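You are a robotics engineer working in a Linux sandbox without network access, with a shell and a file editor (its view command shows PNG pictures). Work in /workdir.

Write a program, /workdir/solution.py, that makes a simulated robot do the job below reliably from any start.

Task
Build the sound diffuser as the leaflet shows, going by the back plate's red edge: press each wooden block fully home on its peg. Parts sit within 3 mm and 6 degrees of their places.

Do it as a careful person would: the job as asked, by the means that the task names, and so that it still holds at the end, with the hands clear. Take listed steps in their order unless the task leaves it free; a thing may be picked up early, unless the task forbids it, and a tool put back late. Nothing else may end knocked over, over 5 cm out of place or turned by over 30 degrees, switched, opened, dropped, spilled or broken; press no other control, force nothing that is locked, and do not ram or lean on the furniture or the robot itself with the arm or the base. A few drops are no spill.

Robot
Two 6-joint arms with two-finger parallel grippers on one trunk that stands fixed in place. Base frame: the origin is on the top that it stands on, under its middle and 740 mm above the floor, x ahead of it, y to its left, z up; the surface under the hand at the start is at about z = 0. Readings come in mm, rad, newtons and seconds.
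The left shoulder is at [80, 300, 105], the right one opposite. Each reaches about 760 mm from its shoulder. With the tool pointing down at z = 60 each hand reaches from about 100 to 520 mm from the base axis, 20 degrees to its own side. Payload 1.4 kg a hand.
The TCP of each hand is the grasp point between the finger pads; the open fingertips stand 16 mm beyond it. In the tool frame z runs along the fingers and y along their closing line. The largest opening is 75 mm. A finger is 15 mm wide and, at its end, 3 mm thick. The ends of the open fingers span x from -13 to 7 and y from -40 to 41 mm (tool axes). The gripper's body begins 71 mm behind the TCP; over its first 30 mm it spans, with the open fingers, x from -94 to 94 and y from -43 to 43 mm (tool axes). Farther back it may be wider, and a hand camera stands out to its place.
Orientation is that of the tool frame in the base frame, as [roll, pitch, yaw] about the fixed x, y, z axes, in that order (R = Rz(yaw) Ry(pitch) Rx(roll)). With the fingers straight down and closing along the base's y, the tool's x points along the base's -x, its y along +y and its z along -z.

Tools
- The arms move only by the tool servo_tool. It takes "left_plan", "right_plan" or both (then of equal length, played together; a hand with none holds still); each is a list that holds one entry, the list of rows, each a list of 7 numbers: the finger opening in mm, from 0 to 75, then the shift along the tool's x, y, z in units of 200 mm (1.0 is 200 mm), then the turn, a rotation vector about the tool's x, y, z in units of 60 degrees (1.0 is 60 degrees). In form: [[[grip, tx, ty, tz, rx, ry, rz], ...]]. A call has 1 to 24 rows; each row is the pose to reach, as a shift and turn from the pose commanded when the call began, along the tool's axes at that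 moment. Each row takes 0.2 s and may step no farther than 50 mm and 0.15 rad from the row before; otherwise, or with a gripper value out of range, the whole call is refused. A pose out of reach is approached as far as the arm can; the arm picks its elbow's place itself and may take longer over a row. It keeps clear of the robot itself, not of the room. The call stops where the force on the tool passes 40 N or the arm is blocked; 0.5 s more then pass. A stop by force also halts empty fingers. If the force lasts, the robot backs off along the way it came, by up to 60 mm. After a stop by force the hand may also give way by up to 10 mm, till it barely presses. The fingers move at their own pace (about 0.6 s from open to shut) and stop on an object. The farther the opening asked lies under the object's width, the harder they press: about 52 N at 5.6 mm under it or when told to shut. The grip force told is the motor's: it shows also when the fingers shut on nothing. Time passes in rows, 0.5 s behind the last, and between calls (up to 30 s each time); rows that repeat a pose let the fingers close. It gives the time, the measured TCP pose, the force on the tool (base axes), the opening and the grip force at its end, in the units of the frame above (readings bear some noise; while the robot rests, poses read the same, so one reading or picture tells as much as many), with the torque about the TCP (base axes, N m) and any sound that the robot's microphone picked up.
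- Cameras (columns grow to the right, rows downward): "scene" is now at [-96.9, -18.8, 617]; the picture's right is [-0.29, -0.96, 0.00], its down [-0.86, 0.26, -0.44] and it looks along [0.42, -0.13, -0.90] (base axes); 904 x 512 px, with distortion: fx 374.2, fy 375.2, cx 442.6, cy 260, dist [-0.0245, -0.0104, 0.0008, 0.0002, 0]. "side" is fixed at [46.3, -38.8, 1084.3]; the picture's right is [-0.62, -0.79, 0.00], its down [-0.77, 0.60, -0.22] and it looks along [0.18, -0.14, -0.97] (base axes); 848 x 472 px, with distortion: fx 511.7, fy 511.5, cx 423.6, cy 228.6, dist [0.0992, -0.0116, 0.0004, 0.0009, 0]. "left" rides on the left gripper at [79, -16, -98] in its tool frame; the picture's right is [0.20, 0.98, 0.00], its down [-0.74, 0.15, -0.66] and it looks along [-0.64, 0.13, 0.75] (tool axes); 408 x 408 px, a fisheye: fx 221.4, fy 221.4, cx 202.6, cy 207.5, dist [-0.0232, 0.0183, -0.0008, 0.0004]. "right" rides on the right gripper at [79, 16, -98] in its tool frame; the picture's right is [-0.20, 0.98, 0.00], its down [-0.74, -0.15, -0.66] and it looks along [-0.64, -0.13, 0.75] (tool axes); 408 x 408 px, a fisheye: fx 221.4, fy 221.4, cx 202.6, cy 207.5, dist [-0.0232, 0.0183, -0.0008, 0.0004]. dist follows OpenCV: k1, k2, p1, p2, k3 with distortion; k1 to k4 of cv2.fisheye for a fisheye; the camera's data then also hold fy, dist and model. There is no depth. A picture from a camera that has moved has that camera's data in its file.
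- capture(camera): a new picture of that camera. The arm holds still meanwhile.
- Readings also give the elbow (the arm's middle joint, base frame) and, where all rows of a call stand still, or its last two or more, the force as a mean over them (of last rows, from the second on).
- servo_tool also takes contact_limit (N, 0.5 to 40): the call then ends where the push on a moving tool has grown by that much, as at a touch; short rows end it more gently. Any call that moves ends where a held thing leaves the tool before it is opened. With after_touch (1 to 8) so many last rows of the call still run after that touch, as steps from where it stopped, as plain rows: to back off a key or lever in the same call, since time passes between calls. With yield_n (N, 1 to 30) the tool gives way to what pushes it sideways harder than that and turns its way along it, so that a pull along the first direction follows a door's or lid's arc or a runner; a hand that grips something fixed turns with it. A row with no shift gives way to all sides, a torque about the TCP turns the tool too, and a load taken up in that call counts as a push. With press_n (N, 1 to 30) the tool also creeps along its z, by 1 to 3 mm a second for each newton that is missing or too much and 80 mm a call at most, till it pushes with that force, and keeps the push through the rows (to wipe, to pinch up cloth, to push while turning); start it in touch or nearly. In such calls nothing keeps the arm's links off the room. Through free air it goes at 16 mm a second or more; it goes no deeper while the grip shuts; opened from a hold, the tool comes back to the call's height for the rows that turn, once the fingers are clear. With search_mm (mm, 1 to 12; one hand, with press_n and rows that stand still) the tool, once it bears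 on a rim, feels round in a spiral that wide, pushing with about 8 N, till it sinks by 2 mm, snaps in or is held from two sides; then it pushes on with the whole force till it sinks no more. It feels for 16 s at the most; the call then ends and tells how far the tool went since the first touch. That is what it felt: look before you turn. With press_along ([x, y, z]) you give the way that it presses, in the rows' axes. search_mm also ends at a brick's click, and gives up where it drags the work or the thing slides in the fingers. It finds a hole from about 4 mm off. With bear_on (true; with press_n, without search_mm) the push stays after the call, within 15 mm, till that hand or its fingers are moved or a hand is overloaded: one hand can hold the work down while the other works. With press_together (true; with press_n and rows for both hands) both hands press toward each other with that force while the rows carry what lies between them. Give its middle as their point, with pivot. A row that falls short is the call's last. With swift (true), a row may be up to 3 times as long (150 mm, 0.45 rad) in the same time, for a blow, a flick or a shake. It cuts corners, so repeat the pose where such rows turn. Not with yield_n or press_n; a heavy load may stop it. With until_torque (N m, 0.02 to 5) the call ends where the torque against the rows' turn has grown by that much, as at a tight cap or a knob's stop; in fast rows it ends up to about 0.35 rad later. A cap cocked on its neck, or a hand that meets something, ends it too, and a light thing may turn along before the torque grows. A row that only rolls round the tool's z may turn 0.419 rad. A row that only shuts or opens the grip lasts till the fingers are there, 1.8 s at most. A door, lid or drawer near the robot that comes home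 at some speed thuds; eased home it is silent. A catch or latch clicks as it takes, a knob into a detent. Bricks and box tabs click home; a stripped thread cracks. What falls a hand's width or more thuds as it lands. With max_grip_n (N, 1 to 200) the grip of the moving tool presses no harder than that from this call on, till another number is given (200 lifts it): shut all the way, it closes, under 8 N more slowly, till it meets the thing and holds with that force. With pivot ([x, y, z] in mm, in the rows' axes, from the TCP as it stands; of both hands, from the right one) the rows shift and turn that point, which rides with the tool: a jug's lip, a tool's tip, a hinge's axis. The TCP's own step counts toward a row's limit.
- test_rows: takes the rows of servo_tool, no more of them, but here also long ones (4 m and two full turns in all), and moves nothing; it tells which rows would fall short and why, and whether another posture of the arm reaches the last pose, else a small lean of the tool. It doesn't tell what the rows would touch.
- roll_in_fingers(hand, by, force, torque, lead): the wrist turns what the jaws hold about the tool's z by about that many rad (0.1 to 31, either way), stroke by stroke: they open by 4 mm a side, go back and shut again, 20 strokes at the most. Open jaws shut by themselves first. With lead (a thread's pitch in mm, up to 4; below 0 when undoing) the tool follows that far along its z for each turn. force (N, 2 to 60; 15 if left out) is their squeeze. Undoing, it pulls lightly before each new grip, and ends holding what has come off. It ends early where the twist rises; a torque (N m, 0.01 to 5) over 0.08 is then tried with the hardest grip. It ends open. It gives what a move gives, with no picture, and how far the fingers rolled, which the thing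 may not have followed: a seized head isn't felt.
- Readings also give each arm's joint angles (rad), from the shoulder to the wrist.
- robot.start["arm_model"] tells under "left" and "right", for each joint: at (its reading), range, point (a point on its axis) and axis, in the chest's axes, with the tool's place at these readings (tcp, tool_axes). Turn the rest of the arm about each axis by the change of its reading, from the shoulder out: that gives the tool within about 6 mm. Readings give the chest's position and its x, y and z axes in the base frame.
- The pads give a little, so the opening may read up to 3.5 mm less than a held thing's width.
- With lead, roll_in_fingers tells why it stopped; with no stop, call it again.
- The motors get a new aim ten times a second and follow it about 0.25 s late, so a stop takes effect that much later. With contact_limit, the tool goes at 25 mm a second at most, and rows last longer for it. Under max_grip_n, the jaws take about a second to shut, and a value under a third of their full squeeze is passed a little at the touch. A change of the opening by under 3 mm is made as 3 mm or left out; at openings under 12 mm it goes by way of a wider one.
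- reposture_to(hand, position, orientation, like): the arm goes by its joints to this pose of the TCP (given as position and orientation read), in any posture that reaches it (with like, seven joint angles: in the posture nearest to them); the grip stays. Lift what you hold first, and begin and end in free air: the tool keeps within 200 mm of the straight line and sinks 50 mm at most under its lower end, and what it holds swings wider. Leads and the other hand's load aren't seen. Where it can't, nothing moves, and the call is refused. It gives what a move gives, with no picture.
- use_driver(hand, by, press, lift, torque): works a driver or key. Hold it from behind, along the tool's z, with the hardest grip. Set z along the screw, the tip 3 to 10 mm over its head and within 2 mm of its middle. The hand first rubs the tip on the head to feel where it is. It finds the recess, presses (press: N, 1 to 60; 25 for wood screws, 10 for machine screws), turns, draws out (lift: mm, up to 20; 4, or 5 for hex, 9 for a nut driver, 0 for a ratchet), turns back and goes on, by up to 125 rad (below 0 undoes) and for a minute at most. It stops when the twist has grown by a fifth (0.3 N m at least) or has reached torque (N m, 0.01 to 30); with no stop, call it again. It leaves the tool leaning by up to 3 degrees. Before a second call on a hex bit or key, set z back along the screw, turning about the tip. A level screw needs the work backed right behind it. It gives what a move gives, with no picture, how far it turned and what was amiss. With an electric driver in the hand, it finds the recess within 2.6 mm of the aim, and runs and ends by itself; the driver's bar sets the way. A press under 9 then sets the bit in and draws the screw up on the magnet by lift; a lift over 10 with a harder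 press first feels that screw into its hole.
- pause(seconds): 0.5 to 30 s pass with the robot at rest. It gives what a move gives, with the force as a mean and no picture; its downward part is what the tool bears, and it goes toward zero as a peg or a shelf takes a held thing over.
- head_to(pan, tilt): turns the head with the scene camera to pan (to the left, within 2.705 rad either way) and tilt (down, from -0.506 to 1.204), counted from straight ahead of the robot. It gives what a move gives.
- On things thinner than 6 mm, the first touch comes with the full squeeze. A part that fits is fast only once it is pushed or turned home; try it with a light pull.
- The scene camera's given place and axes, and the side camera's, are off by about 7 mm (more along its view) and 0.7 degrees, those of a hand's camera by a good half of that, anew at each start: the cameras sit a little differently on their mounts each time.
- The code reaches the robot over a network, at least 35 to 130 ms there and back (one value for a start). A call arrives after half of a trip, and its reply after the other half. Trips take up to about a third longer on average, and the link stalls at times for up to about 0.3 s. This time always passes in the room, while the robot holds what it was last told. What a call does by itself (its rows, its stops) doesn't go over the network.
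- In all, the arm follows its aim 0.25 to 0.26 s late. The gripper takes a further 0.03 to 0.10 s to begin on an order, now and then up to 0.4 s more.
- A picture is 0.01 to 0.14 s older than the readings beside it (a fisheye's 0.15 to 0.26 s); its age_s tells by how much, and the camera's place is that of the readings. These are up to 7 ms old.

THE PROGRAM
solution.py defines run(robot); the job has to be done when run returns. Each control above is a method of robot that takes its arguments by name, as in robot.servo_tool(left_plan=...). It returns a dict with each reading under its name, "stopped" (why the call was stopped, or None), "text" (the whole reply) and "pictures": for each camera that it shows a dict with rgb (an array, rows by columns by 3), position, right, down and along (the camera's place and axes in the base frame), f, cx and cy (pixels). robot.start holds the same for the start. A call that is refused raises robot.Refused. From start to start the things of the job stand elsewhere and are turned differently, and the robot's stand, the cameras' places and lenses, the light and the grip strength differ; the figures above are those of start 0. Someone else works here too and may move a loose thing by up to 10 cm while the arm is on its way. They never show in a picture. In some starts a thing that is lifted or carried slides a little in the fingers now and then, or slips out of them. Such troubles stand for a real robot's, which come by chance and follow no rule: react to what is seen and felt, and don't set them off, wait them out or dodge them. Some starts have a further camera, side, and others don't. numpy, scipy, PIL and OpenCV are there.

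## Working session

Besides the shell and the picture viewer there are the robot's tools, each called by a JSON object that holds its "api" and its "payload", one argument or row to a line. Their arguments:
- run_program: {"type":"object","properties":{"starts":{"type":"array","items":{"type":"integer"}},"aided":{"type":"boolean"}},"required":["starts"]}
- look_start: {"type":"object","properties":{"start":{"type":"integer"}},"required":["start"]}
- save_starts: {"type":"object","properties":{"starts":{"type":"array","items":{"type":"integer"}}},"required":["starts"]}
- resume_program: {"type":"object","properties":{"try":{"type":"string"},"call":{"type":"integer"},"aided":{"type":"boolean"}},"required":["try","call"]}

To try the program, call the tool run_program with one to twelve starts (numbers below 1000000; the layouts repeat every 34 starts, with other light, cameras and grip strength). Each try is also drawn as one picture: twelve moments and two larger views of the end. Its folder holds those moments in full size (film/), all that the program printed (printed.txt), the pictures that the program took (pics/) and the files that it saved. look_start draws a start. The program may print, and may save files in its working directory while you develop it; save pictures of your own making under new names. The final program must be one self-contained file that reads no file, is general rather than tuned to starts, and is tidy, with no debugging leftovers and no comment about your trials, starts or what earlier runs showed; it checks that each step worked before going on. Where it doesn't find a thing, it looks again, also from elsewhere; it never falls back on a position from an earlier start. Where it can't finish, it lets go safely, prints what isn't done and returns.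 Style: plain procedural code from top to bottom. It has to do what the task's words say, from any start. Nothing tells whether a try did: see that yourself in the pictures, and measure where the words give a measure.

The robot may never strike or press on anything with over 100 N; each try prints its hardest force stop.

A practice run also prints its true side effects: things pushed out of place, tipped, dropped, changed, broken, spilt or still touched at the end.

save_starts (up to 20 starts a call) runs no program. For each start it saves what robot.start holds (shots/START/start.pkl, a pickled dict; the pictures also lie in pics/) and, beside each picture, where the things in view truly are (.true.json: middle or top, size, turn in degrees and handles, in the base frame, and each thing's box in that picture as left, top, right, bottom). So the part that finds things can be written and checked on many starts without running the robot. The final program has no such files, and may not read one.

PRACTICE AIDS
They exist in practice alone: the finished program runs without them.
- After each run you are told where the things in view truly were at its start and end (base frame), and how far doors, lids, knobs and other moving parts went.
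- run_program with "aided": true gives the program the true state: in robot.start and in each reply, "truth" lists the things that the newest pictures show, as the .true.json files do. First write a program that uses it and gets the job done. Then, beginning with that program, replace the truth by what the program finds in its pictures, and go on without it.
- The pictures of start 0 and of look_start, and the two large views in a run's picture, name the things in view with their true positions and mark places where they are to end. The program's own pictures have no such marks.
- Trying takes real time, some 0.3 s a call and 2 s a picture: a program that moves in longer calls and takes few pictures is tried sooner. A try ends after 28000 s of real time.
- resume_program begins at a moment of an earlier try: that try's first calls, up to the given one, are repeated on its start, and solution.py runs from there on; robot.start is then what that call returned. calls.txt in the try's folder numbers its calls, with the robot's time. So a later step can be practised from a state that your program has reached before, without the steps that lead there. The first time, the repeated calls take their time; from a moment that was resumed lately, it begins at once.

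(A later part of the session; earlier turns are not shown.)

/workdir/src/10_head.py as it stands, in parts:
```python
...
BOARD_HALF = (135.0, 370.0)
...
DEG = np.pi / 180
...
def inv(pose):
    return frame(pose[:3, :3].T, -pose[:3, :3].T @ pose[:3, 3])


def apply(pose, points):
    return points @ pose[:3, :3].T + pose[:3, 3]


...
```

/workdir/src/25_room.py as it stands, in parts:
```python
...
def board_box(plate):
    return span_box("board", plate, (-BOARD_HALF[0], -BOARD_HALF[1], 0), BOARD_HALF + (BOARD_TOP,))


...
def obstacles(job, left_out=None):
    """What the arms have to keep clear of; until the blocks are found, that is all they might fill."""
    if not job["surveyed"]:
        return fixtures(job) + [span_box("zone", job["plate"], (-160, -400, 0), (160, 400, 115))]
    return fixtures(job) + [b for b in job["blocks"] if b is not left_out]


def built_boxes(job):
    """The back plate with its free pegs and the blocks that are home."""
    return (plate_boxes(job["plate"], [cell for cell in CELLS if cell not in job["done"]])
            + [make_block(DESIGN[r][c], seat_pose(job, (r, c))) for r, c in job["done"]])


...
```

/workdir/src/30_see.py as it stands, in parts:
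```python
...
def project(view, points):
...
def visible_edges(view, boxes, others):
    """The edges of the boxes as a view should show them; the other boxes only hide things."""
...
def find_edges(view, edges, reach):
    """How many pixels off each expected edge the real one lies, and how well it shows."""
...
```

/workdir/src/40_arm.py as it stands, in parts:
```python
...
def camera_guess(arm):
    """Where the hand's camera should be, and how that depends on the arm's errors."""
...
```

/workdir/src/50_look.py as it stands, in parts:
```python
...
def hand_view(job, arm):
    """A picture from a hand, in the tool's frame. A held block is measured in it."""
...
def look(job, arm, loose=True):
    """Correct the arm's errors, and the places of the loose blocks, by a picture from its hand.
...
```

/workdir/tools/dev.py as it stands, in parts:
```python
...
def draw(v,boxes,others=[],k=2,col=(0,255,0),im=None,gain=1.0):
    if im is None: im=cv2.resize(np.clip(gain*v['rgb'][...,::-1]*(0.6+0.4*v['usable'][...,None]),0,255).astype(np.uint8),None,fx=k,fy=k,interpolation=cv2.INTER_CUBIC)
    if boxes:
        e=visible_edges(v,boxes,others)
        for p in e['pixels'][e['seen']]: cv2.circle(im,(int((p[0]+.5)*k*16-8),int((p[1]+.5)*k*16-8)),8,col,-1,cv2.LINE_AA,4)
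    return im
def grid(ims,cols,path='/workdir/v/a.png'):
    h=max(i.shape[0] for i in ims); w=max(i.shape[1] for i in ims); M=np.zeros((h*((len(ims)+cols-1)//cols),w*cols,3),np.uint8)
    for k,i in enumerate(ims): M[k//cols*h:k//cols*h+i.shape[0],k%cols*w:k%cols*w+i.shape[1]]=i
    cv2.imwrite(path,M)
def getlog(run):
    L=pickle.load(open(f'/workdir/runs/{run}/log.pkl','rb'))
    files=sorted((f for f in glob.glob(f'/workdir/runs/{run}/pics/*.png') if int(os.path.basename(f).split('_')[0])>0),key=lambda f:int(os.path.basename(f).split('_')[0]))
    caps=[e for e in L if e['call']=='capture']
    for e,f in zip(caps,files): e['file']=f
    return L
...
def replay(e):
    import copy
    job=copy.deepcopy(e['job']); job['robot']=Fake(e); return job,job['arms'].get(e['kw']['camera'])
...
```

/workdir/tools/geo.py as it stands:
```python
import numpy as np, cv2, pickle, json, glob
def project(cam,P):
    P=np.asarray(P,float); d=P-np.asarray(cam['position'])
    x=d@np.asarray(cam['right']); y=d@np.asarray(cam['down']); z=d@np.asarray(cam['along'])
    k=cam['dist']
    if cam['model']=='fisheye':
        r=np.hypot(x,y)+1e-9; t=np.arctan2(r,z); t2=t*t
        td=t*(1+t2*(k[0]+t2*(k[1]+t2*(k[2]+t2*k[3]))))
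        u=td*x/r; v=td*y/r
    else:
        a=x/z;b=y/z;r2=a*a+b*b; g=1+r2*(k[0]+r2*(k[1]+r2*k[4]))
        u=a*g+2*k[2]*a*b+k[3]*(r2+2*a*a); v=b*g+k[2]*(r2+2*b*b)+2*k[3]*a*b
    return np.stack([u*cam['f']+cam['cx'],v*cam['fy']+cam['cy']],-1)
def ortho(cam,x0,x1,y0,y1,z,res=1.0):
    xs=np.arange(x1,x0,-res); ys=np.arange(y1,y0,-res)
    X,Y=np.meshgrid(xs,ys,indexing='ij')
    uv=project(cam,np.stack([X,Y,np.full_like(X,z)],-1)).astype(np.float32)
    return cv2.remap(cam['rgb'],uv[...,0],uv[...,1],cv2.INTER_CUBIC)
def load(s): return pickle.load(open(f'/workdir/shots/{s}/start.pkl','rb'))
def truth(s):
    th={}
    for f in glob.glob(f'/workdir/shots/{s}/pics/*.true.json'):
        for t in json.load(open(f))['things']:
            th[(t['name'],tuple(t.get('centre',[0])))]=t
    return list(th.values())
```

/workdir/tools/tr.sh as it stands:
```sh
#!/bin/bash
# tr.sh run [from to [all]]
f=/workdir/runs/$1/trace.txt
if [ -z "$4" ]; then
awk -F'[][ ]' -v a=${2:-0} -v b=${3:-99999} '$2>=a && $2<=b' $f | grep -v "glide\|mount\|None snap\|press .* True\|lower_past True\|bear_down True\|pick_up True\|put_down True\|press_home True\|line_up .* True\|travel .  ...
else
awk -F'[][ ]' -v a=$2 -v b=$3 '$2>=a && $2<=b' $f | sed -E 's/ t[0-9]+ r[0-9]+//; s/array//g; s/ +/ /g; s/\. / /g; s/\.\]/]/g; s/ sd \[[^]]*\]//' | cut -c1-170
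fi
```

```bash
cd /workdir && tools/tr.sh 018_start19 767 835 all | grep -v mount | cut -c1-150
```

```text
[767] look l miss [-0.6 -0 4.7 -0.4 -0.7 0.7] sup 0.77/1 
[767] inspect_ends None
[767] PLAN (3, 1) brown [ 479 -107 21] z [-0 -1 0] sock 2.2 right cost 3.3 SKEW [7 0 0 0] lean 40 -> (([ 337., -468., 62]), ([0., 0., 1])) lean 50
[770] travel l True [331 373 200] off [-3.1 2.2 0.6 0.4 -0.1 0.3]
[774] travel r True [ 478 -152 135] off [ 1.7 -0 1.2 -0.2 -0.6 0.5]
[776] look r miss [-0.7 1.8 2.4 -0.6 -0 -0 ] sup 0.80/1 
[777] glide True off [ 1.2 -0.4 1.9 0.1 -0.6 0.2] push [-0.3 0.9 0.9 -0.8 0.9 0.8] F [0 1 2]
[778] look r miss [ 0.9 0.2 -0.6 0.2 -0.1 0.2] sup 0.75/1 
[779] glide True off [ 0.7 -0.4 -1.9 -0 -0 0 ] push [-0.2 0.8 0.8 -0.6 0.9 0.8] F [-1 0 1]
[781] glide True off [-2.5 -0.8 -7.1 -0.4 1.4 -0.1] push [-0.2 -1.6 -1.3 1 0.8 0.9] F [-1 2 -4]
[782] pick_up True
[784] travel r True [ 337 -456 148] off [-1.9 1.8 -6.8 1.6 -0.3 -0 ]
[786] look r FAILED sup 0.00/3 held [-27.7 -0 38 ] 0.72
[787] glide True off [-2.6 -0.2 -1.1 0 -0.1 0.1] push [-0.3 1.3 0 -0.3 -1.6 0.7] F [1 2 4]
[788] look r FAILED sup 0.00/3 held [-27.7 -0 38 ] 0.74
[789] glide True off [-1.1 -1.7 9.1 -2.2 -0.1 0.1] push [-0.5 1.8 0.9 -1.8 0.3 0.3] F [-4 4 8]
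[790] glide True off [-0.4 -2.1 10.9 -2.5 0.2 0.4] push [-0.6 2.2 1.3 -2.9 3 -0.4] F [-3 5 10]
[791] glide True off [-0.2 -1.6 10.4 -2.4 0.2 0.5] push [-0.8 2.2 1.6 -2.8 3.8 -0.4] F [-2 6 11]
[791] avoid False
[791] put_down False
[792] glide True off [-3.5 0.7 -7.4 2.1 0.9 -0.8] push [-0.6 -1.1 -1.2 1.5 0.1 -0.6] F [-0 1 -2]
[794] travel r True [ 397 -456 148] off [ 0.6 2.8 -4.3 1.1 -0.6 -0 ]
[796] look r FAILED sup 0.00/3 held [-28.3 -0 37.6] 0.76
[797] glide True off [-0.9 -0.5 -1.8 0.2 -0 -0.2] push [-0.4 1.1 0.4 -0.3 -1.8 -0.4] F [1 1 2]
[798] look r FAILED sup 0.00/3 held [-28.3 -0 37.7] 0.73
[799] glide True off [ 1 -0.8 8.1 -1.6 -0.1 0.1] push [ 0.1 1.3 1.3 -1.6 -0.2 0.2] F [-1 -0 5]
[800] glide True off [ 1.2 -0.2 9.6 -2.3 -0.3 0.5] push [-0.7 1.6 1.7 -2.4 2.8 -0.7] F [1 4 9]
[801] glide True off [ 1.4 -0.3 9 -2.6 -0.2 0.6] push [-1 1.8 1.8 -2 4 -0.8] F [-1 4 10]
[801] avoid False
[801] put_down False
[802] glide True off [-3.3 -2.1 -6.7 2.1 0.7 -0.8] push [-0.4 -0.8 -1.4 1.8 0.1 -0.5] F [ 0 1 -2]
[804] travel r True [ 277 -456 148] off [-7.4 -2.1 -5.2 0.5 2.5 -0.4]
[806] look r FAILED sup 0.00/3 held [-29.4 -0.2 37.7] 0.79
[807] glide True off [ 1.4 3 -1.5 -0.6 0 0.5] push [ 0 0.3 0.8 -0.8 -1.1 0.4] F [-0 -1 3]
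[808] look r FAILED sup 0.00/3 held [-29.4 -0.2 37.7] 0.71
[809] glide True off [ 3 0.8 10 -2.3 0 1.3] push [-1.1 1.2 1.5 -2.1 2.8 -0.6] F [-1 8 10]
[810] glide True off [ 3.4 -1.3 10.1 -3.1 0 1.3] push [-1.5 1.4 1.7 -2 4.6 -0.2] F [-2 7 12]
[811] glide True off [ 3.5 -2.1 10.3 -3.5 -0.1 1.1] push [-1.8 1.3 1.8 -1.8 5 0.7] F [-1 8 12]
[811] avoid False
[811] put_down False
[812] glide True off [-5.8 -5.9 -3.8 2.1 -0.3 -2.6] push [-0.1 -0.6 -0.9 2.2 0.2 0.7] F [ 0 1 -4]
[817] travel r True [374 82 148] off [ 4.8 -0.6 -4.4 -0.1 -0.9 -0.4]
[819] look r miss [ 1.3 -2.2 -2 0.2 0.4 0 ] sup 0.68/1 held [-30.7 -0.1 36.3] 0.88
[820] glide True off [-2.9 1 -4.8 -0.7 0.7 -0 ] push [ 0.3 0.9 0.7 -0.6 1.7 0.3] F [ 0 -0 1]
[821] look r miss [ 0.7 -0.4 1 0.1 -0.3 -0 ] sup 0.70/1 held [-30.7 -0.1 36.3] 0.87
[822] glide True off [ 2.9 -2.8 2.9 1.2 1.4 -0.7] push [-0.4 1 0.7 -0.6 -0 -0.8] F [1 1 3]
[823] glide True off [ 1.9 0.7 4 0.4 -0.2 0 ] push [ 0.4 0.9 -0.4 -1.2 -1.3 -0.6] F [-4 -4 1]
[824] glide True off [ 1.6 -0.1 4.3 0.6 -0.5 -0.1] push [ 0.5 -0.4 1.1 -1 -1.5 0.5] F [3 1 1]
[826] glide True off [ 1 2.1 -5.3 -0.7 0.6 0.1] push [ 0.3 -1.8 0 0.9 -0.8 0.2] F [ 1 -1 -2]
[826] put_down True
[828] glide True off [-1.8 -0.8 6.8 0.4 -0.6 -0.1] push [ 0.2 2 -1.3 2.3 -0.8 0.1] F [-8 -5 -2]
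[828] let_go None
[830] travel r True [ 105 -584 200] off [-5.4 2 0.8 -0.6 0.9 -0.8]
[831] found 1 in 1 least 0.94
[832] travel l True [ 274 -200 221] off [-4.4 -1.9 0.5 0.1 0.1 -0.3]
[833] look l miss [-0.6 0.5 -4.7 0.2 0.1 -0.8] sup 0.76/1 
[833] found 1 in 2 least 0.95
[834] travel l True [331 373 200] off [-0.7 0.8 2.9 0.3 0.5 0.4]
[835] travel r True [ 261 -386 205] off [-0.7 0.3 -1.4 -0.3 0.2 -0 ]
```

```bash
cd /workdir && ls runs/018_start2/film | head -20; python3 - <<'P'
import sys; sys.path.insert(0,'tools')
from dev import *
import glob
f=sorted(glob.glob('runs/018_start2/film/*'))
a=cv2.imread(f[3]); print(a.shape)
L=getlog('018_start19')
ims=[cv2.imread(L[i]['file']) for i in (786,788,819)]
for im,i in zip(ims,(786,788,819)): cv2.putText(im,str(i),(5,20),0,0.7,(0,255,255),2)
b=np.hstack(ims); a=cv2.resize(a,(int(a.shape[1]*520/a.shape[0]),520))
grid([a,b],1)
P
```

```text
00_0s.png
01_40s.png
02_79s.png
03_117s.png
04_170s.png
05_212s.png
06_293s.png
07_362s.png
08_499s.png
09_686s.png
10_762s.png
11_877s.png
(400, 640, 3)
```

View /workdir/v/a.png

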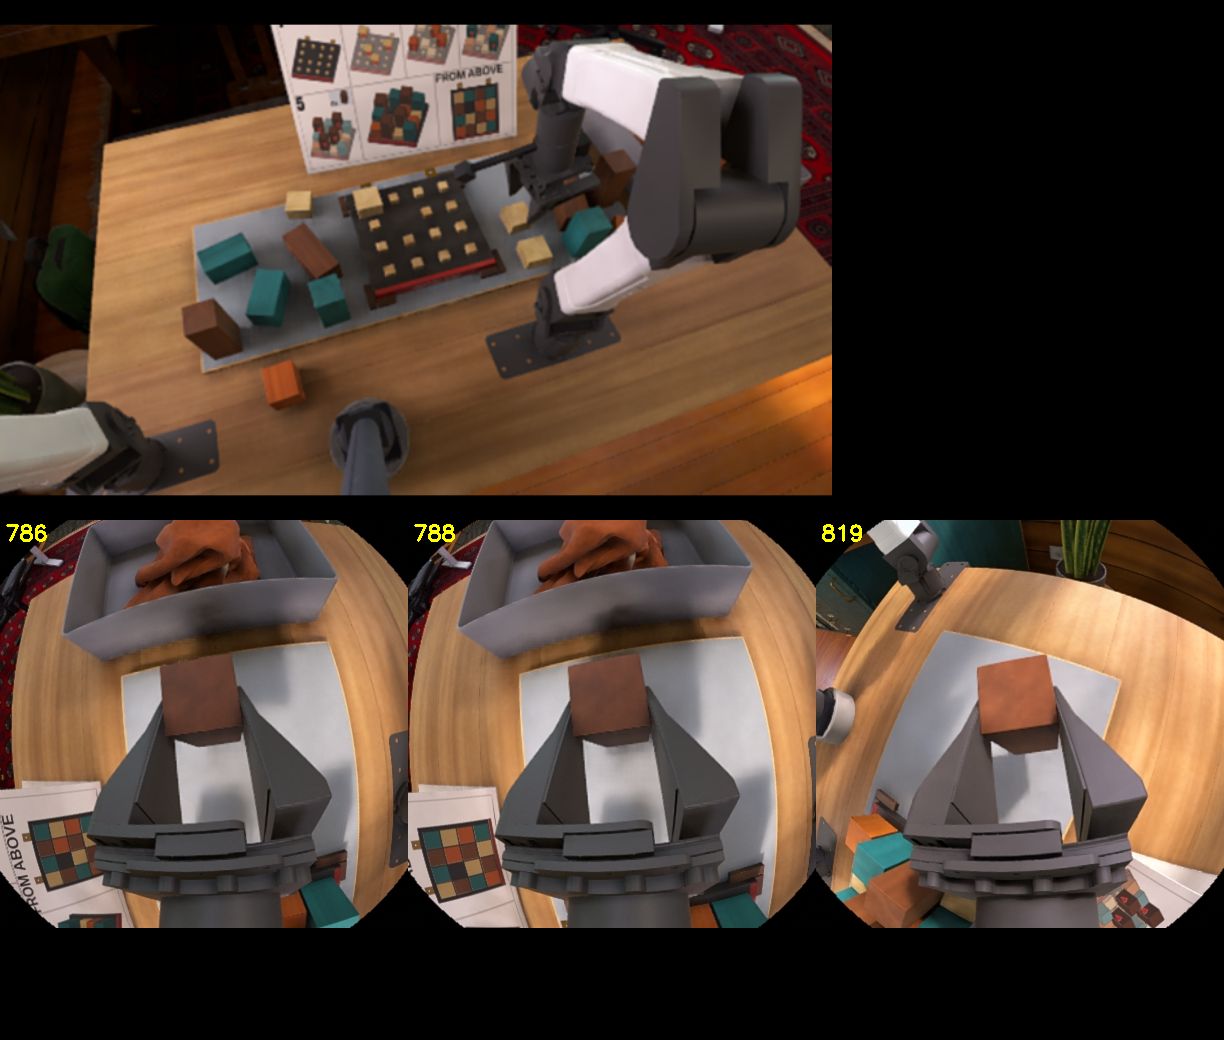

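```bash
cd /workdir && cat src/30_see.py
```

```text
# ---------------------------------------------------------------- pictures

def make_view(picture):
    u, _, v = np.linalg.svd(np.array([picture["right"], picture["down"], picture["along"]], float).T)
    rgb = np.asarray(picture["rgb"]).astype(np.float32)
    view = {"pose": frame(u @ v, picture["position"]), "cov": None,
            "rgb": cv2.GaussianBlur(rgb, (0, 0), 0.6),
            "focal": np.array([picture["f"], picture.get("fy", picture["f"])]),
            "centre": np.array([picture["cx"], picture["cy"]]),
            "dist": np.r_[picture.get("dist", []), np.zeros(5)],
            "fisheye": picture.get("model") == "fisheye"}
    usable = np.zeros(rgb.shape[:2], np.uint8)
    usable[4:-4, 4:-4] = 1
    if view["fisheye"]:
        rows, columns = np.indices(usable.shape)
        usable[np.hypot(columns - picture["cx"], rows - picture["cy"]) > 1.07 * picture["f"]] = 0
    view["usable"] = usable
    return view


def project(view, points):
    local = (points - view["pose"][:3, 3]) @ view["pose"][:3, :3]
    x, y, z, k = local[..., 0], local[..., 1], local[..., 2], view["dist"]
    if view["fisheye"]:
        radius = np.hypot(x, y) + 1e-9
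        angle = np.arctan2(radius, z)
        s = np.minimum(angle * angle, 2.0)
        gain = angle * (1 + s * (k[0] + s * (k[1] + s * (k[2] + s * k[3])))) / radius
        u, v = gain * x, gain * y
    else:
        x, y = x / np.maximum(z, 1.0), y / np.maximum(z, 1.0)
        s = np.minimum(x * x + y * y, 2.5)
        gain = 1 + s * (k[0] + s * (k[1] + s * k[4]))
        u = x * gain + 2 * k[2] * x * y + k[3] * (s + 2 * x * x)
        v = y * gain + k[2] * (s + 2 * y * y) + 2 * k[3] * x * y
    return np.stack([u, v], -1) * view["focal"] + view["centre"]


def interpolate(image, pixels):
    flat = pixels.reshape(-1, 2).astype(np.float32)
    grid = np.concatenate([flat, np.zeros((1024 - len(flat) % 1024, 2), np.float32)]).reshape(-1, 1024, 2)
    values = cv2.remap(image, grid, None, cv2.INTER_LINEAR, borderMode=cv2.BORDER_REPLICATE)
    return values.reshape((-1,) + image.shape[2:])[:len(flat)].reshape(pixels.shape[:-1] + image.shape[2:])


def nearest(image, pixels, *channel):
    columns = np.clip(pixels[..., 0] + 0.5, 0, image.shape[1] - 1).astype(int)
    rows = np.clip(pixels[..., 1] + 0.5, 0, image.shape[0] - 1).astype(int)
    return image[(rows, columns) + channel]


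def paint(image, view, points, value, margin):
    """Fill the part of a picture that the hull of some points covers."""
    pairs = np.array(np.triu_indices(len(points), 1))
    parts = np.linspace(0, 1, 5)[:, None, None]
    points = (points[pairs[0]] * parts + points[pairs[1]] * (1 - parts)).reshape(-1, 3)
    points = points[(points - view["pose"][:3, 3]) @ view["pose"][:3, 2] > 15]
    if len(points):
        hull = cv2.convexHull(np.clip(project(view, points), -3000, 3000).round().astype(np.int32))
        cv2.fillConvexPoly(image, hull, value)
        if margin:
            cv2.polylines(image, [hull], True, value, 2 * margin)
    return image


def blot(view, points, margin):
    paint(view["usable"], view, points, 0, margin)


def in_sight(view, points, boxes):
    """Which points lie in the usable picture with no box before them."""
    seen = nearest(view["usable"], project(view, points)) > 0
    if boxes:
        eye = view["pose"][:3, 3]
        seen &= ray_entry(eye, points, boxes).min(1) > 1 - 1.5 / np.linalg.norm(points - eye, axis=1)
    return seen


def board_colour(view, plate, boxes):
    """Colour of the grey board in a picture, or None if too little of it shows."""
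    x, y = np.meshgrid(np.arange(-120, 121, 12.0), np.r_[-355:-120:12.0, 125:356:12.0])
    points = apply(plate, np.c_[x.ravel(), y.ravel(), np.full(x.size, BOARD_TOP + 1)])
    colours = np.log(nearest(view["rgb"], project(view, points[in_sight(view, points, boxes)])) + 4)
    colours = colours[np.ptp(colours, axis=1) < 0.35]
    if len(colours) < 60:
        return None
    light = colours.mean(1, keepdims=True)
    return np.exp(np.median(colours - light, 0) + np.median(light))


def read_colours(view, white):
    """Give each pixel its probability of showing each material. A channel at its limit may be brighter."""
    rgb = cv2.GaussianBlur(view["rgb"], (0, 0), 0.6) + 4
    red, green, blue = np.log(rgb / white.astype(np.float32)).transpose(2, 0, 1)
    grain, full = (1.2 / rgb[..., 1]) ** 2, np.clip((rgb - 244) / 10, 0, 1).transpose(2, 0, 1)
    odds = []
    for means, sigmas in MATERIALS.values():
        g = green + full[1] * np.maximum(blue + means[1] - 0.12 * green - green, 0)
        r = red + full[0] * np.maximum(g + means[0] + 0.35 * (g - blue) - red, 0)
        light = (r + g + blue) / 3
        features = (r - g - 0.35 * (g - blue), g - blue + 0.12 * light, light)
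        variances = [grain + s * s for s in sigmas]
        misfit = sum((f - m) ** 2 / v for f, m, v in zip(features, means, variances))
        odds.append((1 + misfit / 6) ** -4.5 / np.sqrt(variances[0] * variances[1] * variances[2]))
    odds = np.stack(odds, -1)
    view["material"] = odds / (odds.sum(-1, keepdims=True) + 0.15)
    view["white"] = white


# ---------------------------------------------------------------- fitting boxes to pictures

EDGE_SAMPLES = 8
ALONG_EDGE = np.exp(-0.5 * (np.subtract.outer(np.arange(EDGE_SAMPLES), np.arange(EDGE_SAMPLES)) / 1.5) ** 2)


@functools.lru_cache(maxsize=None)
def edge_model(half):
    """Pieces of a box's edges: sample points, normals of the two faces, direction."""
    points, normals, directions = [], [], []
    for a in range(3):
        b, c, axes = (a + 1) % 3, (a + 2) % 3, np.eye(3)
        pieces = int(np.ceil(half[a] / 26))
        steps = np.linspace(-1, 1, pieces * EDGE_SAMPLES) * (half[a] - min(2.5, 0.3 * half[a]))
        for first in (axes[b], -axes[b]):
            for second in (axes[c], -axes[c]):
                for row in steps.reshape(pieces, EDGE_SAMPLES):
                    points.append(row[:, None] * axes[a] + half[b] * first + half[c] * second)
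                    normals.append((first, second))
                    directions.append(axes[a])
    return np.array(points), np.array(normals), np.array(directions)


def visible_edges(view, boxes, others):
    """The edges of the boxes as a view should show them; the other boxes only hide things."""
    eye, parts = view["pose"][:3, 3], []
    for i, box in enumerate(boxes):
        points, normals, directions = edge_model(tuple(box["half"]))
        axes = box["pose"][:3, :3]
        to_eye = (eye - box["pose"][:3, 3]) @ axes - points[:, EDGE_SAMPLES // 2]
        facing = np.einsum("sjk,sk->sj", normals, to_eye) / np.linalg.norm(to_eye, axis=1)[:, None]
        outline = facing.min(1) < 0
        keep = (facing.max(1) > 0) & (outline | ((facing.min(1) > 0.15) & (box["half"][0] > 10)))
        if box["kind"] not in LENGTH:
            keep &= normals[:, :, 2].max(1) > 0
            outline = keep
        parts.append((np.full(keep.sum(), i), apply(box["pose"], points[keep]), directions[keep] @ axes.T,
                      normals[keep].sum(1) @ axes.T, outline[keep]))
    owner, points, direction, outward, outline = (np.concatenate(p) for p in zip(*parts))
    pixels = project(view, points)
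    seen = nearest(view["usable"], pixels) > 0
    shown = seen.sum(1) > 1
    owner, points, direction, outward, outline, pixels, seen = (
        a[shown] for a in (owner, points, direction, outward, outline, pixels, seen))
    along = project(view, points + 0.5 * direction[:, None]) - pixels
    normal = along[..., ::-1] * (1, -1) / (np.linalg.norm(along, axis=-1, keepdims=True) + 1e-9)
    side = ((project(view, points + 0.5 * outward[:, None]) - pixels) * normal).sum(-1, keepdims=True)
    kinds = np.array([MATERIAL_INDEX.get(b["kind"], -1) for b in boxes + others])
    outline = np.repeat(outline[:, None], EDGE_SAMPLES, 1)
    for grow in (0.8, -0.8):
        probes = (points + grow * outward[:, None]).reshape(-1, 3)
        entry = ray_entry(eye, probes, boxes + others)
        entry[np.arange(len(probes)), np.repeat(owner, EDGE_SAMPLES)] = np.inf
        first = entry.min(1).reshape(seen.shape)
        seen = seen & (first > 1 - 2.5 / np.linalg.norm(points - eye, axis=-1))
        if grow > 0:
            behind = kinds[entry.argmin(1)].reshape(seen.shape)
            outline = outline & ~(np.isfinite(first) & (behind == kinds[owner][:, None]))
    spacing = np.linalg.norm(pixels[:, -1] - pixels[:, 0], axis=-1) / (EDGE_SAMPLES - 1)
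    return {"owner": owner, "points": points, "pixels": pixels, "normal": normal * np.where(side < 0, -1, 1),
            "outline": outline, "seen": seen, "material": kinds[owner],
            "share": seen * np.minimum(spacing / 4, 1)[:, None]}


def find_edges(view, edges, reach):
    """How many pixels off each expected edge the real one lies, and how well it shows."""
    steps = np.arange(-reach - 2.5, reach + 2.6, 0.5)
    normal = edges["normal"][:, :, None]
    pixels = edges["pixels"][:, :, None] + normal * steps[:, None]
    blend = ALONG_EDGE * edges["seen"][:, None, :]
    blend = blend / (blend.sum(-1, keepdims=True) + 1e-6)
    sideways = normal[..., ::-1] * (0.8, -0.8)
    colours = (interpolate(view["rgb"], pixels + sideways) + interpolate(view["rgb"], pixels - sideways)) / 2
    colours = (blend @ colours.reshape(len(blend), EDGE_SAMPLES, 3 * len(steps))).reshape(colours.shape)
    slope = np.linalg.norm(colours[:, :, 2:] - colours[:, :, :-2], axis=-1)
    before, here, after = slope[..., 2:-4], slope[..., 3:-3], slope[..., 4:-2]
    contrast = here / (colours[:, :, 4:-4].mean(-1) + 0.3 * view["white"].mean())
    own = blend @ nearest(view["material"], pixels, edges["material"][:, None, None])
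    inner, outer = own[..., :-8], own[..., 8:]
    likely = (0.08 + inner) * np.where(edges["outline"][..., None], 1.15 - outer, 0.3 + 0.7 * outer)
    score = np.sqrt(contrast) * likely * np.exp(-0.5 * (steps[4:-4] / reach) ** 2) * (here >= before) * (here >= after)
    best = score.argmax(-1)[..., None]
    before, here, after, contrast, likely, score = (
        np.take_along_axis(a, best, -1)[..., 0] for a in (before, here, after, contrast, likely, score))
    fraction = np.clip(0.5 * (before - after) / np.minimum(before - 2 * here + after, -1e-9), -0.5, 0.5)
    quality = np.clip((contrast - 0.025) / 0.1, 0, 1) * np.minimum(0.15 + 1.7 * likely, 1) * (score > 0)
    return steps[4:-4][best[..., 0]] + 0.5 * fraction, quality * edges["seen"]


def fit(views, boxes, others, reaches):
    """Move those views and boxes that have a covariance till the boxes' edges match the pictures.

    Each box gets "shown", how much of its edges is in view, and "support", the part that was found.
    Returns the new covariances of what was moved, views first.
    """
    movers = [m for m in views + boxes if m["cov"] is not None]
    column = {id(m): 6 * i for i, m in enumerate(movers)}
    guesses = [m.pop("guess", m["pose"]) for m in movers]
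    prior = np.zeros((6 * len(movers), 6 * len(movers)))
    for i, mover in enumerate(movers):
        prior[6 * i:6 * i + 6, 6 * i:6 * i + 6] = np.linalg.inv(mover["cov"])
    for reach in reaches:
        parts = []
        for view in views:
            edges = visible_edges(view, boxes, others)
            gap, quality = find_edges(view, edges, reach)
            seen = edges["seen"]
            points, normal = edges["points"][seen], edges["normal"][seen]
            owner = edges["owner"][np.nonzero(seen)[0]]
            pull = ((project(view, points + 0.1 * np.eye(3)[:, None]) - edges["pixels"][seen]) * normal).sum(-1).T / 0.1
            slopes = np.zeros((len(points), len(prior)))
            for mover, rows, sign in [(view, owner >= 0, -1)] + [(b, owner == i, 1) for i, b in enumerate(boxes)]:
                if id(mover) in column and rows.any():
                    lever = np.cross(points[rows] - mover["pose"][:3, 3], pull[rows])
                    slopes[rows, column[id(mover)]:column[id(mover)] + 6] = sign * np.hstack([pull[rows], lever])
            parts.append((slopes, gap[seen], quality[seen], edges["share"][seen], owner))
        slopes, gap, quality, share, owner = (np.concatenate(p) for p in zip(*parts))
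        drift = np.concatenate([offset(g, m["pose"]) for g, m in zip(guesses, movers)] + [[]])
        step, scale = np.zeros(len(prior)), max(0.45, reach / 4)
        for width in (3 * scale, 1.5 * scale, scale, scale):
            weight = quality * share / (1 + ((gap - slopes @ step) / width) ** 2) ** 2 / scale ** 2
            information = slopes.T @ (slopes * weight[:, None]) + prior
            step = np.linalg.solve(information, slopes.T @ (weight * gap) + prior @ drift)
        for i, mover in enumerate(movers):
            mover["pose"] = nudge(mover["pose"], step[6 * i:6 * i + 6])
    found = np.minimum(2 * quality, 1) * np.exp(-0.5 * ((gap - slopes @ step) / 0.7) ** 2)
    for i, box in enumerate(boxes):
        box["shown"] = share[owner == i].sum()
        box["support"] = (share * found)[owner == i].sum() / (box["shown"] + 1e-6)
    covariance = np.linalg.inv(information)
    return [covariance[6 * i:6 * i + 6, 6 * i:6 * i + 6] for i in range(len(movers))]


def aim_view(view, boxes, others, reach, count=250):
    """Turn a view coarsely, so that the boxes' outlines enclose their colours."""
    edges = visible_edges(view, boxes, others)
    use = edges["seen"] & edges["outline"]
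    if use.sum() < 20:
        return
    pick = np.linspace(0, use.sum() - 1, min(use.sum(), 350)).astype(int)
    points, normal, share = (edges[k][use][pick] for k in ("points", "normal", "share"))
    material = edges["material"][np.nonzero(use)[0]][pick]
    values, vectors = np.linalg.eigh(view["cov"])
    origin, random = view["pose"], np.random.default_rng(0)
    best = np.zeros(6)
    for width, band in ((1.0, reach), (0.45, 0.6 * reach), (0.2, 2.5), (0.1, 2.0)):
        tries = best + np.vstack([np.zeros(6), width * random.standard_normal((count, 6))])
        steps = (tries * np.sqrt(values)) @ vectors.T
        turns = Rotation.from_rotvec(steps[:, 3:]).as_matrix()
        pixels = project(view, (points - origin[:3, 3] - steps[:, None, :3]) @ turns + origin[:3, 3])
        inner = nearest(view["material"], pixels - band * normal, material)
        outer = nearest(view["material"], pixels + band * normal, material)
        best = tries[((inner * (1.2 - outer)) @ share / share.sum() - 0.004 * (tries ** 2).sum(1)).argmax()]
    view["pose"] = nudge(origin, vectors @ (best * np.sqrt(values)))


def plate_boxes(plate, cells):
    """The back plate, its red edge and the pegs in the given cells."""
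    edge = STRIP - PLATE_HALF
    boxes = [span_box("plate", plate, (edge, -PLATE_HALF, BOARD_TOP), (PLATE_HALF, PLATE_HALF, PLATE_TOP)),
             span_box("red", plate, (-PLATE_HALF, -PLATE_HALF, BOARD_TOP), (edge, PLATE_HALF, PLATE_TOP))]
    for cell in cells:
        peg = plate @ shift(np.r_[PEG_XY[cell], PLATE_TOP + PEG_HEIGHT / 2])
        boxes.append(make_box("beige", peg, (PEG_HALF, PEG_HALF, PEG_HEIGHT / 2)))
    return boxes


def find_plate(view):
    """Rough pose of the back plate, by its pegs and its red edge; None if it isn't in the picture."""
    xs, ys = np.arange(-50, 750, 2.0), np.arange(-800, 800, 2.0)
    x, y = np.meshgrid(xs, ys, indexing="ij")
    pixels = project(view, np.stack([x, y, np.full_like(x, PLATE_TOP + PEG_HEIGHT / 2)], -1))
    above = np.log(interpolate(view["rgb"], pixels) + 8)
    light = cv2.GaussianBlur(above[..., :2].mean(-1), (0, 0), 1.2)
    ring = cv2.circle(np.zeros((23, 23), np.uint8), (11, 11), 10, 1, 1)
    pegs = cv2.GaussianBlur(np.clip(light - cv2.dilate(light, ring), 0, 0.6) * nearest(view["usable"], pixels), (0, 0), 1)
    red = cv2.GaussianBlur(np.clip(above[..., 0] - above[..., 1] - 0.6, 0, 0.5), (0, 0), 1.5)
    marks = ((pegs, np.array(list(PEG_XY.values()))), (red, np.array([(-100, y) for y in (-75, -25, 25, 75)])))
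    best, plate, rim = 3.0, None, 70
    for heading in np.arange(0, 360, 3) * DEG:
        axes = rot(heading * EZ)
        score = sum(image[rim + i:i - rim, rim + j:j - rim]
                    for image, points in marks for i, j in np.round(points @ axes[:2, :2].T / 2).astype(int))
        if score.max() > best:
            i, j = np.unravel_index(score.argmax(), score.shape)
            best, plate = score.max(), frame(axes, (xs[i + rim], ys[j + rim], 0))
    return plate


def find_leaflet(view, plate):
    """The leaflet, whose white rim stands out from the table behind the board."""
    half, heights = LEAFLET_SIZE[0] / 2, np.arange(10, 150, 12.0)
    rim = np.array([(0, y, 0) for y in np.linspace(10 - half, half - 10, 30)] + [(0, y, z) for y in (-half, half) for z in heights])
    inward = np.where(rim[:, 2:] > 0, -np.sign(rim[:, 1:2]) * EY, EZ) @ rot(LEAFLET_LEAN * EY).T
    rim = rim @ rot(LEAFLET_LEAN * EY).T
    x, y = (a.ravel() for a in np.meshgrid(np.arange(130, 280, 3.0), np.arange(-200, 200, 5.0)))
    feet = apply(plate, np.c_[x, y, 0 * x])
    white = cv2.GaussianBlur(view["material"][..., MATERIAL_INDEX["board"]], (0, 0), 1)
    best = (-np.inf,)
    for yaw in np.arctan2(plate[1, 0], plate[0, 0]) + np.arange(-12, 13, 2) * DEG:
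        inner, outer = (project(view, feet[:, None] + (rim + step * inward) @ rot(yaw * EZ).T) for step in (6, -6))
        score = ((nearest(white, inner) - nearest(white, outer)) * nearest(view["usable"], outer)).mean(1)
        best = max(best, (score.max(), *feet[score.argmax(), :2], yaw))
    return leaflet_box(*best[1:])
```

```bash
cd /workdir && cat > /tmp/t.py <<'P'
import sys; sys.path.insert(0,'tools')
from dev import *
ims=[]
for run,i in (('018_start13',309),('018_start13',311),('018_start14',350),('018_start19',53),('018_start19',477),('018_start19',786)):
    L=getlog(run); e=L[i]; assert e['call']=='capture',(run,i,e['call'])
    job,arm=replay(e); v=hand_view(job,arm); v['pose']=camera_guess(arm)[0]
    im=draw(v,built_boxes(job)+job['blocks']+[board_box(job['plate'])],k=1,col=(0,0,255))
    job,arm=replay(e); w=look(job,arm)
    if w: im=draw(w,built_boxes(job)+job['blocks']+[board_box(job['plate'])],k=1,im=im)
    cv2.putText(im,run[4:]+' %d'%i,(5,20),0,0.6,(0,255,255),2); ims.append(im)
grid(ims,3)
P
OMP_NUM_THREADS=1 python3 /tmp/t.py
```

```text
Traceback (most recent call last):
  File "/tmp/t.py", line 5, in <module>
    L=getlog(run); e=L[i]; assert e['call']=='capture',(run,i,e['call'])
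                                  ^^^^^^^^^^^^^^^^^^^^
AssertionError: ('018_start13', 309, 'servo_tool')
```

View /workdir/v/a.png

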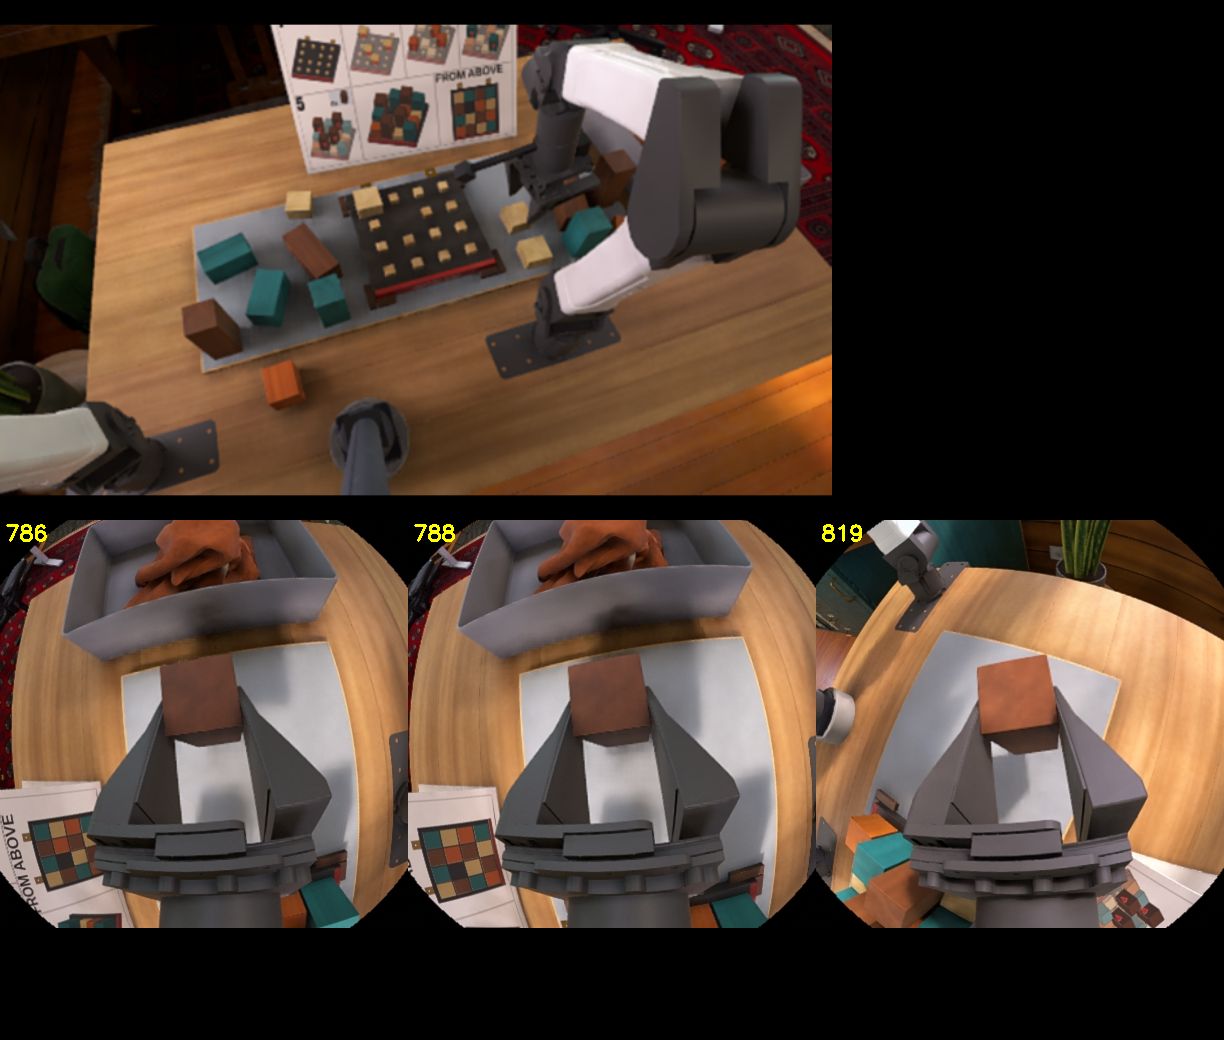

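```bash
cd /workdir && sed -i "s/('018_start13',309),/('018_start19',819),/" /tmp/t.py && OMP_NUM_THREADS=1 python3 /tmp/t.py && echo ok
```

```text
ok
```

View /workdir/v/a.png

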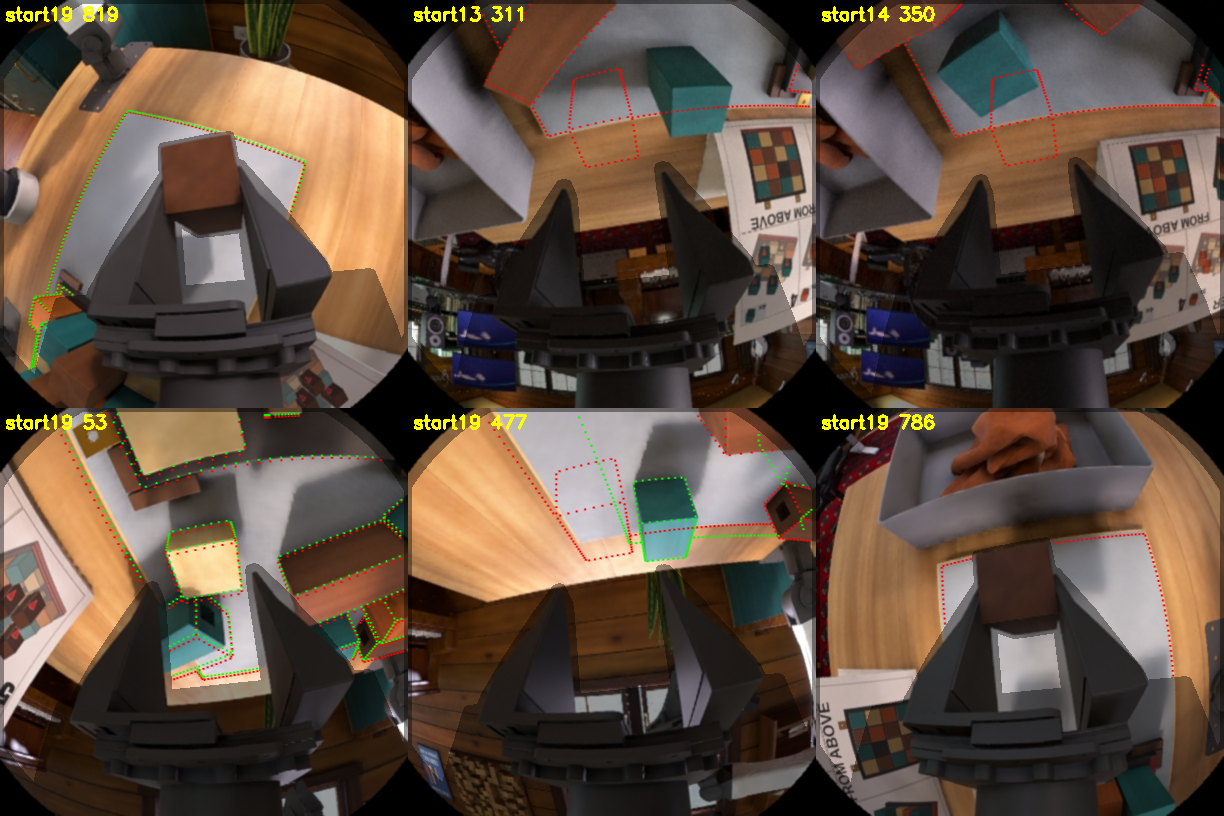

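```bash
cd /workdir && cat > /tmp/t.py <<'P'
import sys; sys.path.insert(0,'tools')
from dev import *
import collections
for run in ('018_start13','018_start19','018_start2','018_start16','013_start11'):
    L=getlog(run); caps=[e for e in L if e['call']=='capture' and e['kw']['camera']!='scene' and 'look' in e['stack'] and 'line_up' not in e['stack'] and e['job']['surveyed']][::3]
    G=collections.defaultdict(list); sup=[]
    for e in caps:
        job,arm=replay(e); v=look(job,arm)
        if v is None or np.sqrt(v['cov'][5,5])>0.2*DEG: continue
        b=board_box(job['plate']); oth=built_boxes(job)+job['blocks']+[dict(job['leaflet'])][:0]
        ed=visible_edges(v,[b],oth)
        if not len(ed['owner']): continue
        gap,q=find_edges(v,ed,4); s=ed['seen']&(q>0.4); p=apply(inv(job['plate']),ed['points'][s]); 
        if not s.any(): continue
        ax=(np.abs(p[:,:2])/BOARD_HALF).argmax(1); out=np.eye(3)[ax]*np.sign(p[np.arange(len(p)),ax])[:,None]@job['plate'][:3,:3].T
        sc=((project(v,ed['points'][s]+out)-ed['pixels'][s])*ed['normal'][s]).sum(-1)
        facing=((v['pose'][:3,3]-ed['points'][s])*out).sum(1)>0
        for a,pp,g,k,f in zip(ax,p,gap[s],sc,facing):
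            if abs(k)>0.6: G['xy'[a]+'-+'[int(pp[a]>0)]+('f' if f else '')].append(g/k)
        sup.append((q*ed['share']).sum()/ed['share'].sum())
    print(run,len(sup),np.percentile(sup,[10,50]),{k:(len(x),np.percentile(x,[20,50,80]).round(1).tolist()) for k,x in sorted(G.items())})
P
OMP_NUM_THREADS=1 python3 /tmp/t.py
```

```text
018_start13 20 [0.68 0.92] {'x+': (195, [-1.8, -0.9, -0.7]), 'x-': (183, [-3.6, -3.1, -0.9]), 'x-f': (121, [-4.0, -3.6, -3.2]), 'y+': (85, [-3.1, -1.5, -0.4]), 'y-': (14, [-0.8, -0.7, -0.7])}
018_start19 19 [0.53 0.8 ] {'x+': (156, [-2.3, -0.9, 0.3]), 'x-': (104, [-3.6, -2.1, -1.0]), 'x-f': (94, [-3.7, -3.5, -1.2]), 'y+': (40, [-1.6, -1.2, 0.1]), 'y+f': (56, [-1.8, -1.7, -1.2]), 'y-': (46, [-1.7, -1.5, -1.0])}
018_start2 12 [0.51 0.91] {'x+': (76, [-3.4, -0.8, -0.3]), 'x-': (159, [-3.8, -3.4, -2.7]), 'y+': (87, [-2.3, -2.2, -2.0]), 'y-': (43, [-3.1, -1.6, -1.5])}
018_start16 19 [0.78 0.89] {'x+': (338, [-2.8, -1.5, 0.4]), 'x-': (179, [-4.6, -2.4, -2.0]), 'x-f': (15, [-4.0, -3.0, -3.0]), 'y+f': (3, [-2.1, -2.1, -2.1]), 'y-': (56, [-2.4, -2.0, -1.8])}
013_start11 27 [0.83 0.9 ] {'x+': (303, [-3.1, -0.9, -0.3]), 'x-': (288, [-3.7, -3.4, -1.2]), 'x-f': (137, [-3.4, -3.1, -2.9]), 'y+': (62, [-2.3, -2.0, 0.2]), 'y+f': (27, [0.0, 0.0, 0.1]), 'y-': (24, [-0.6, -0.5, -0.3])}
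```

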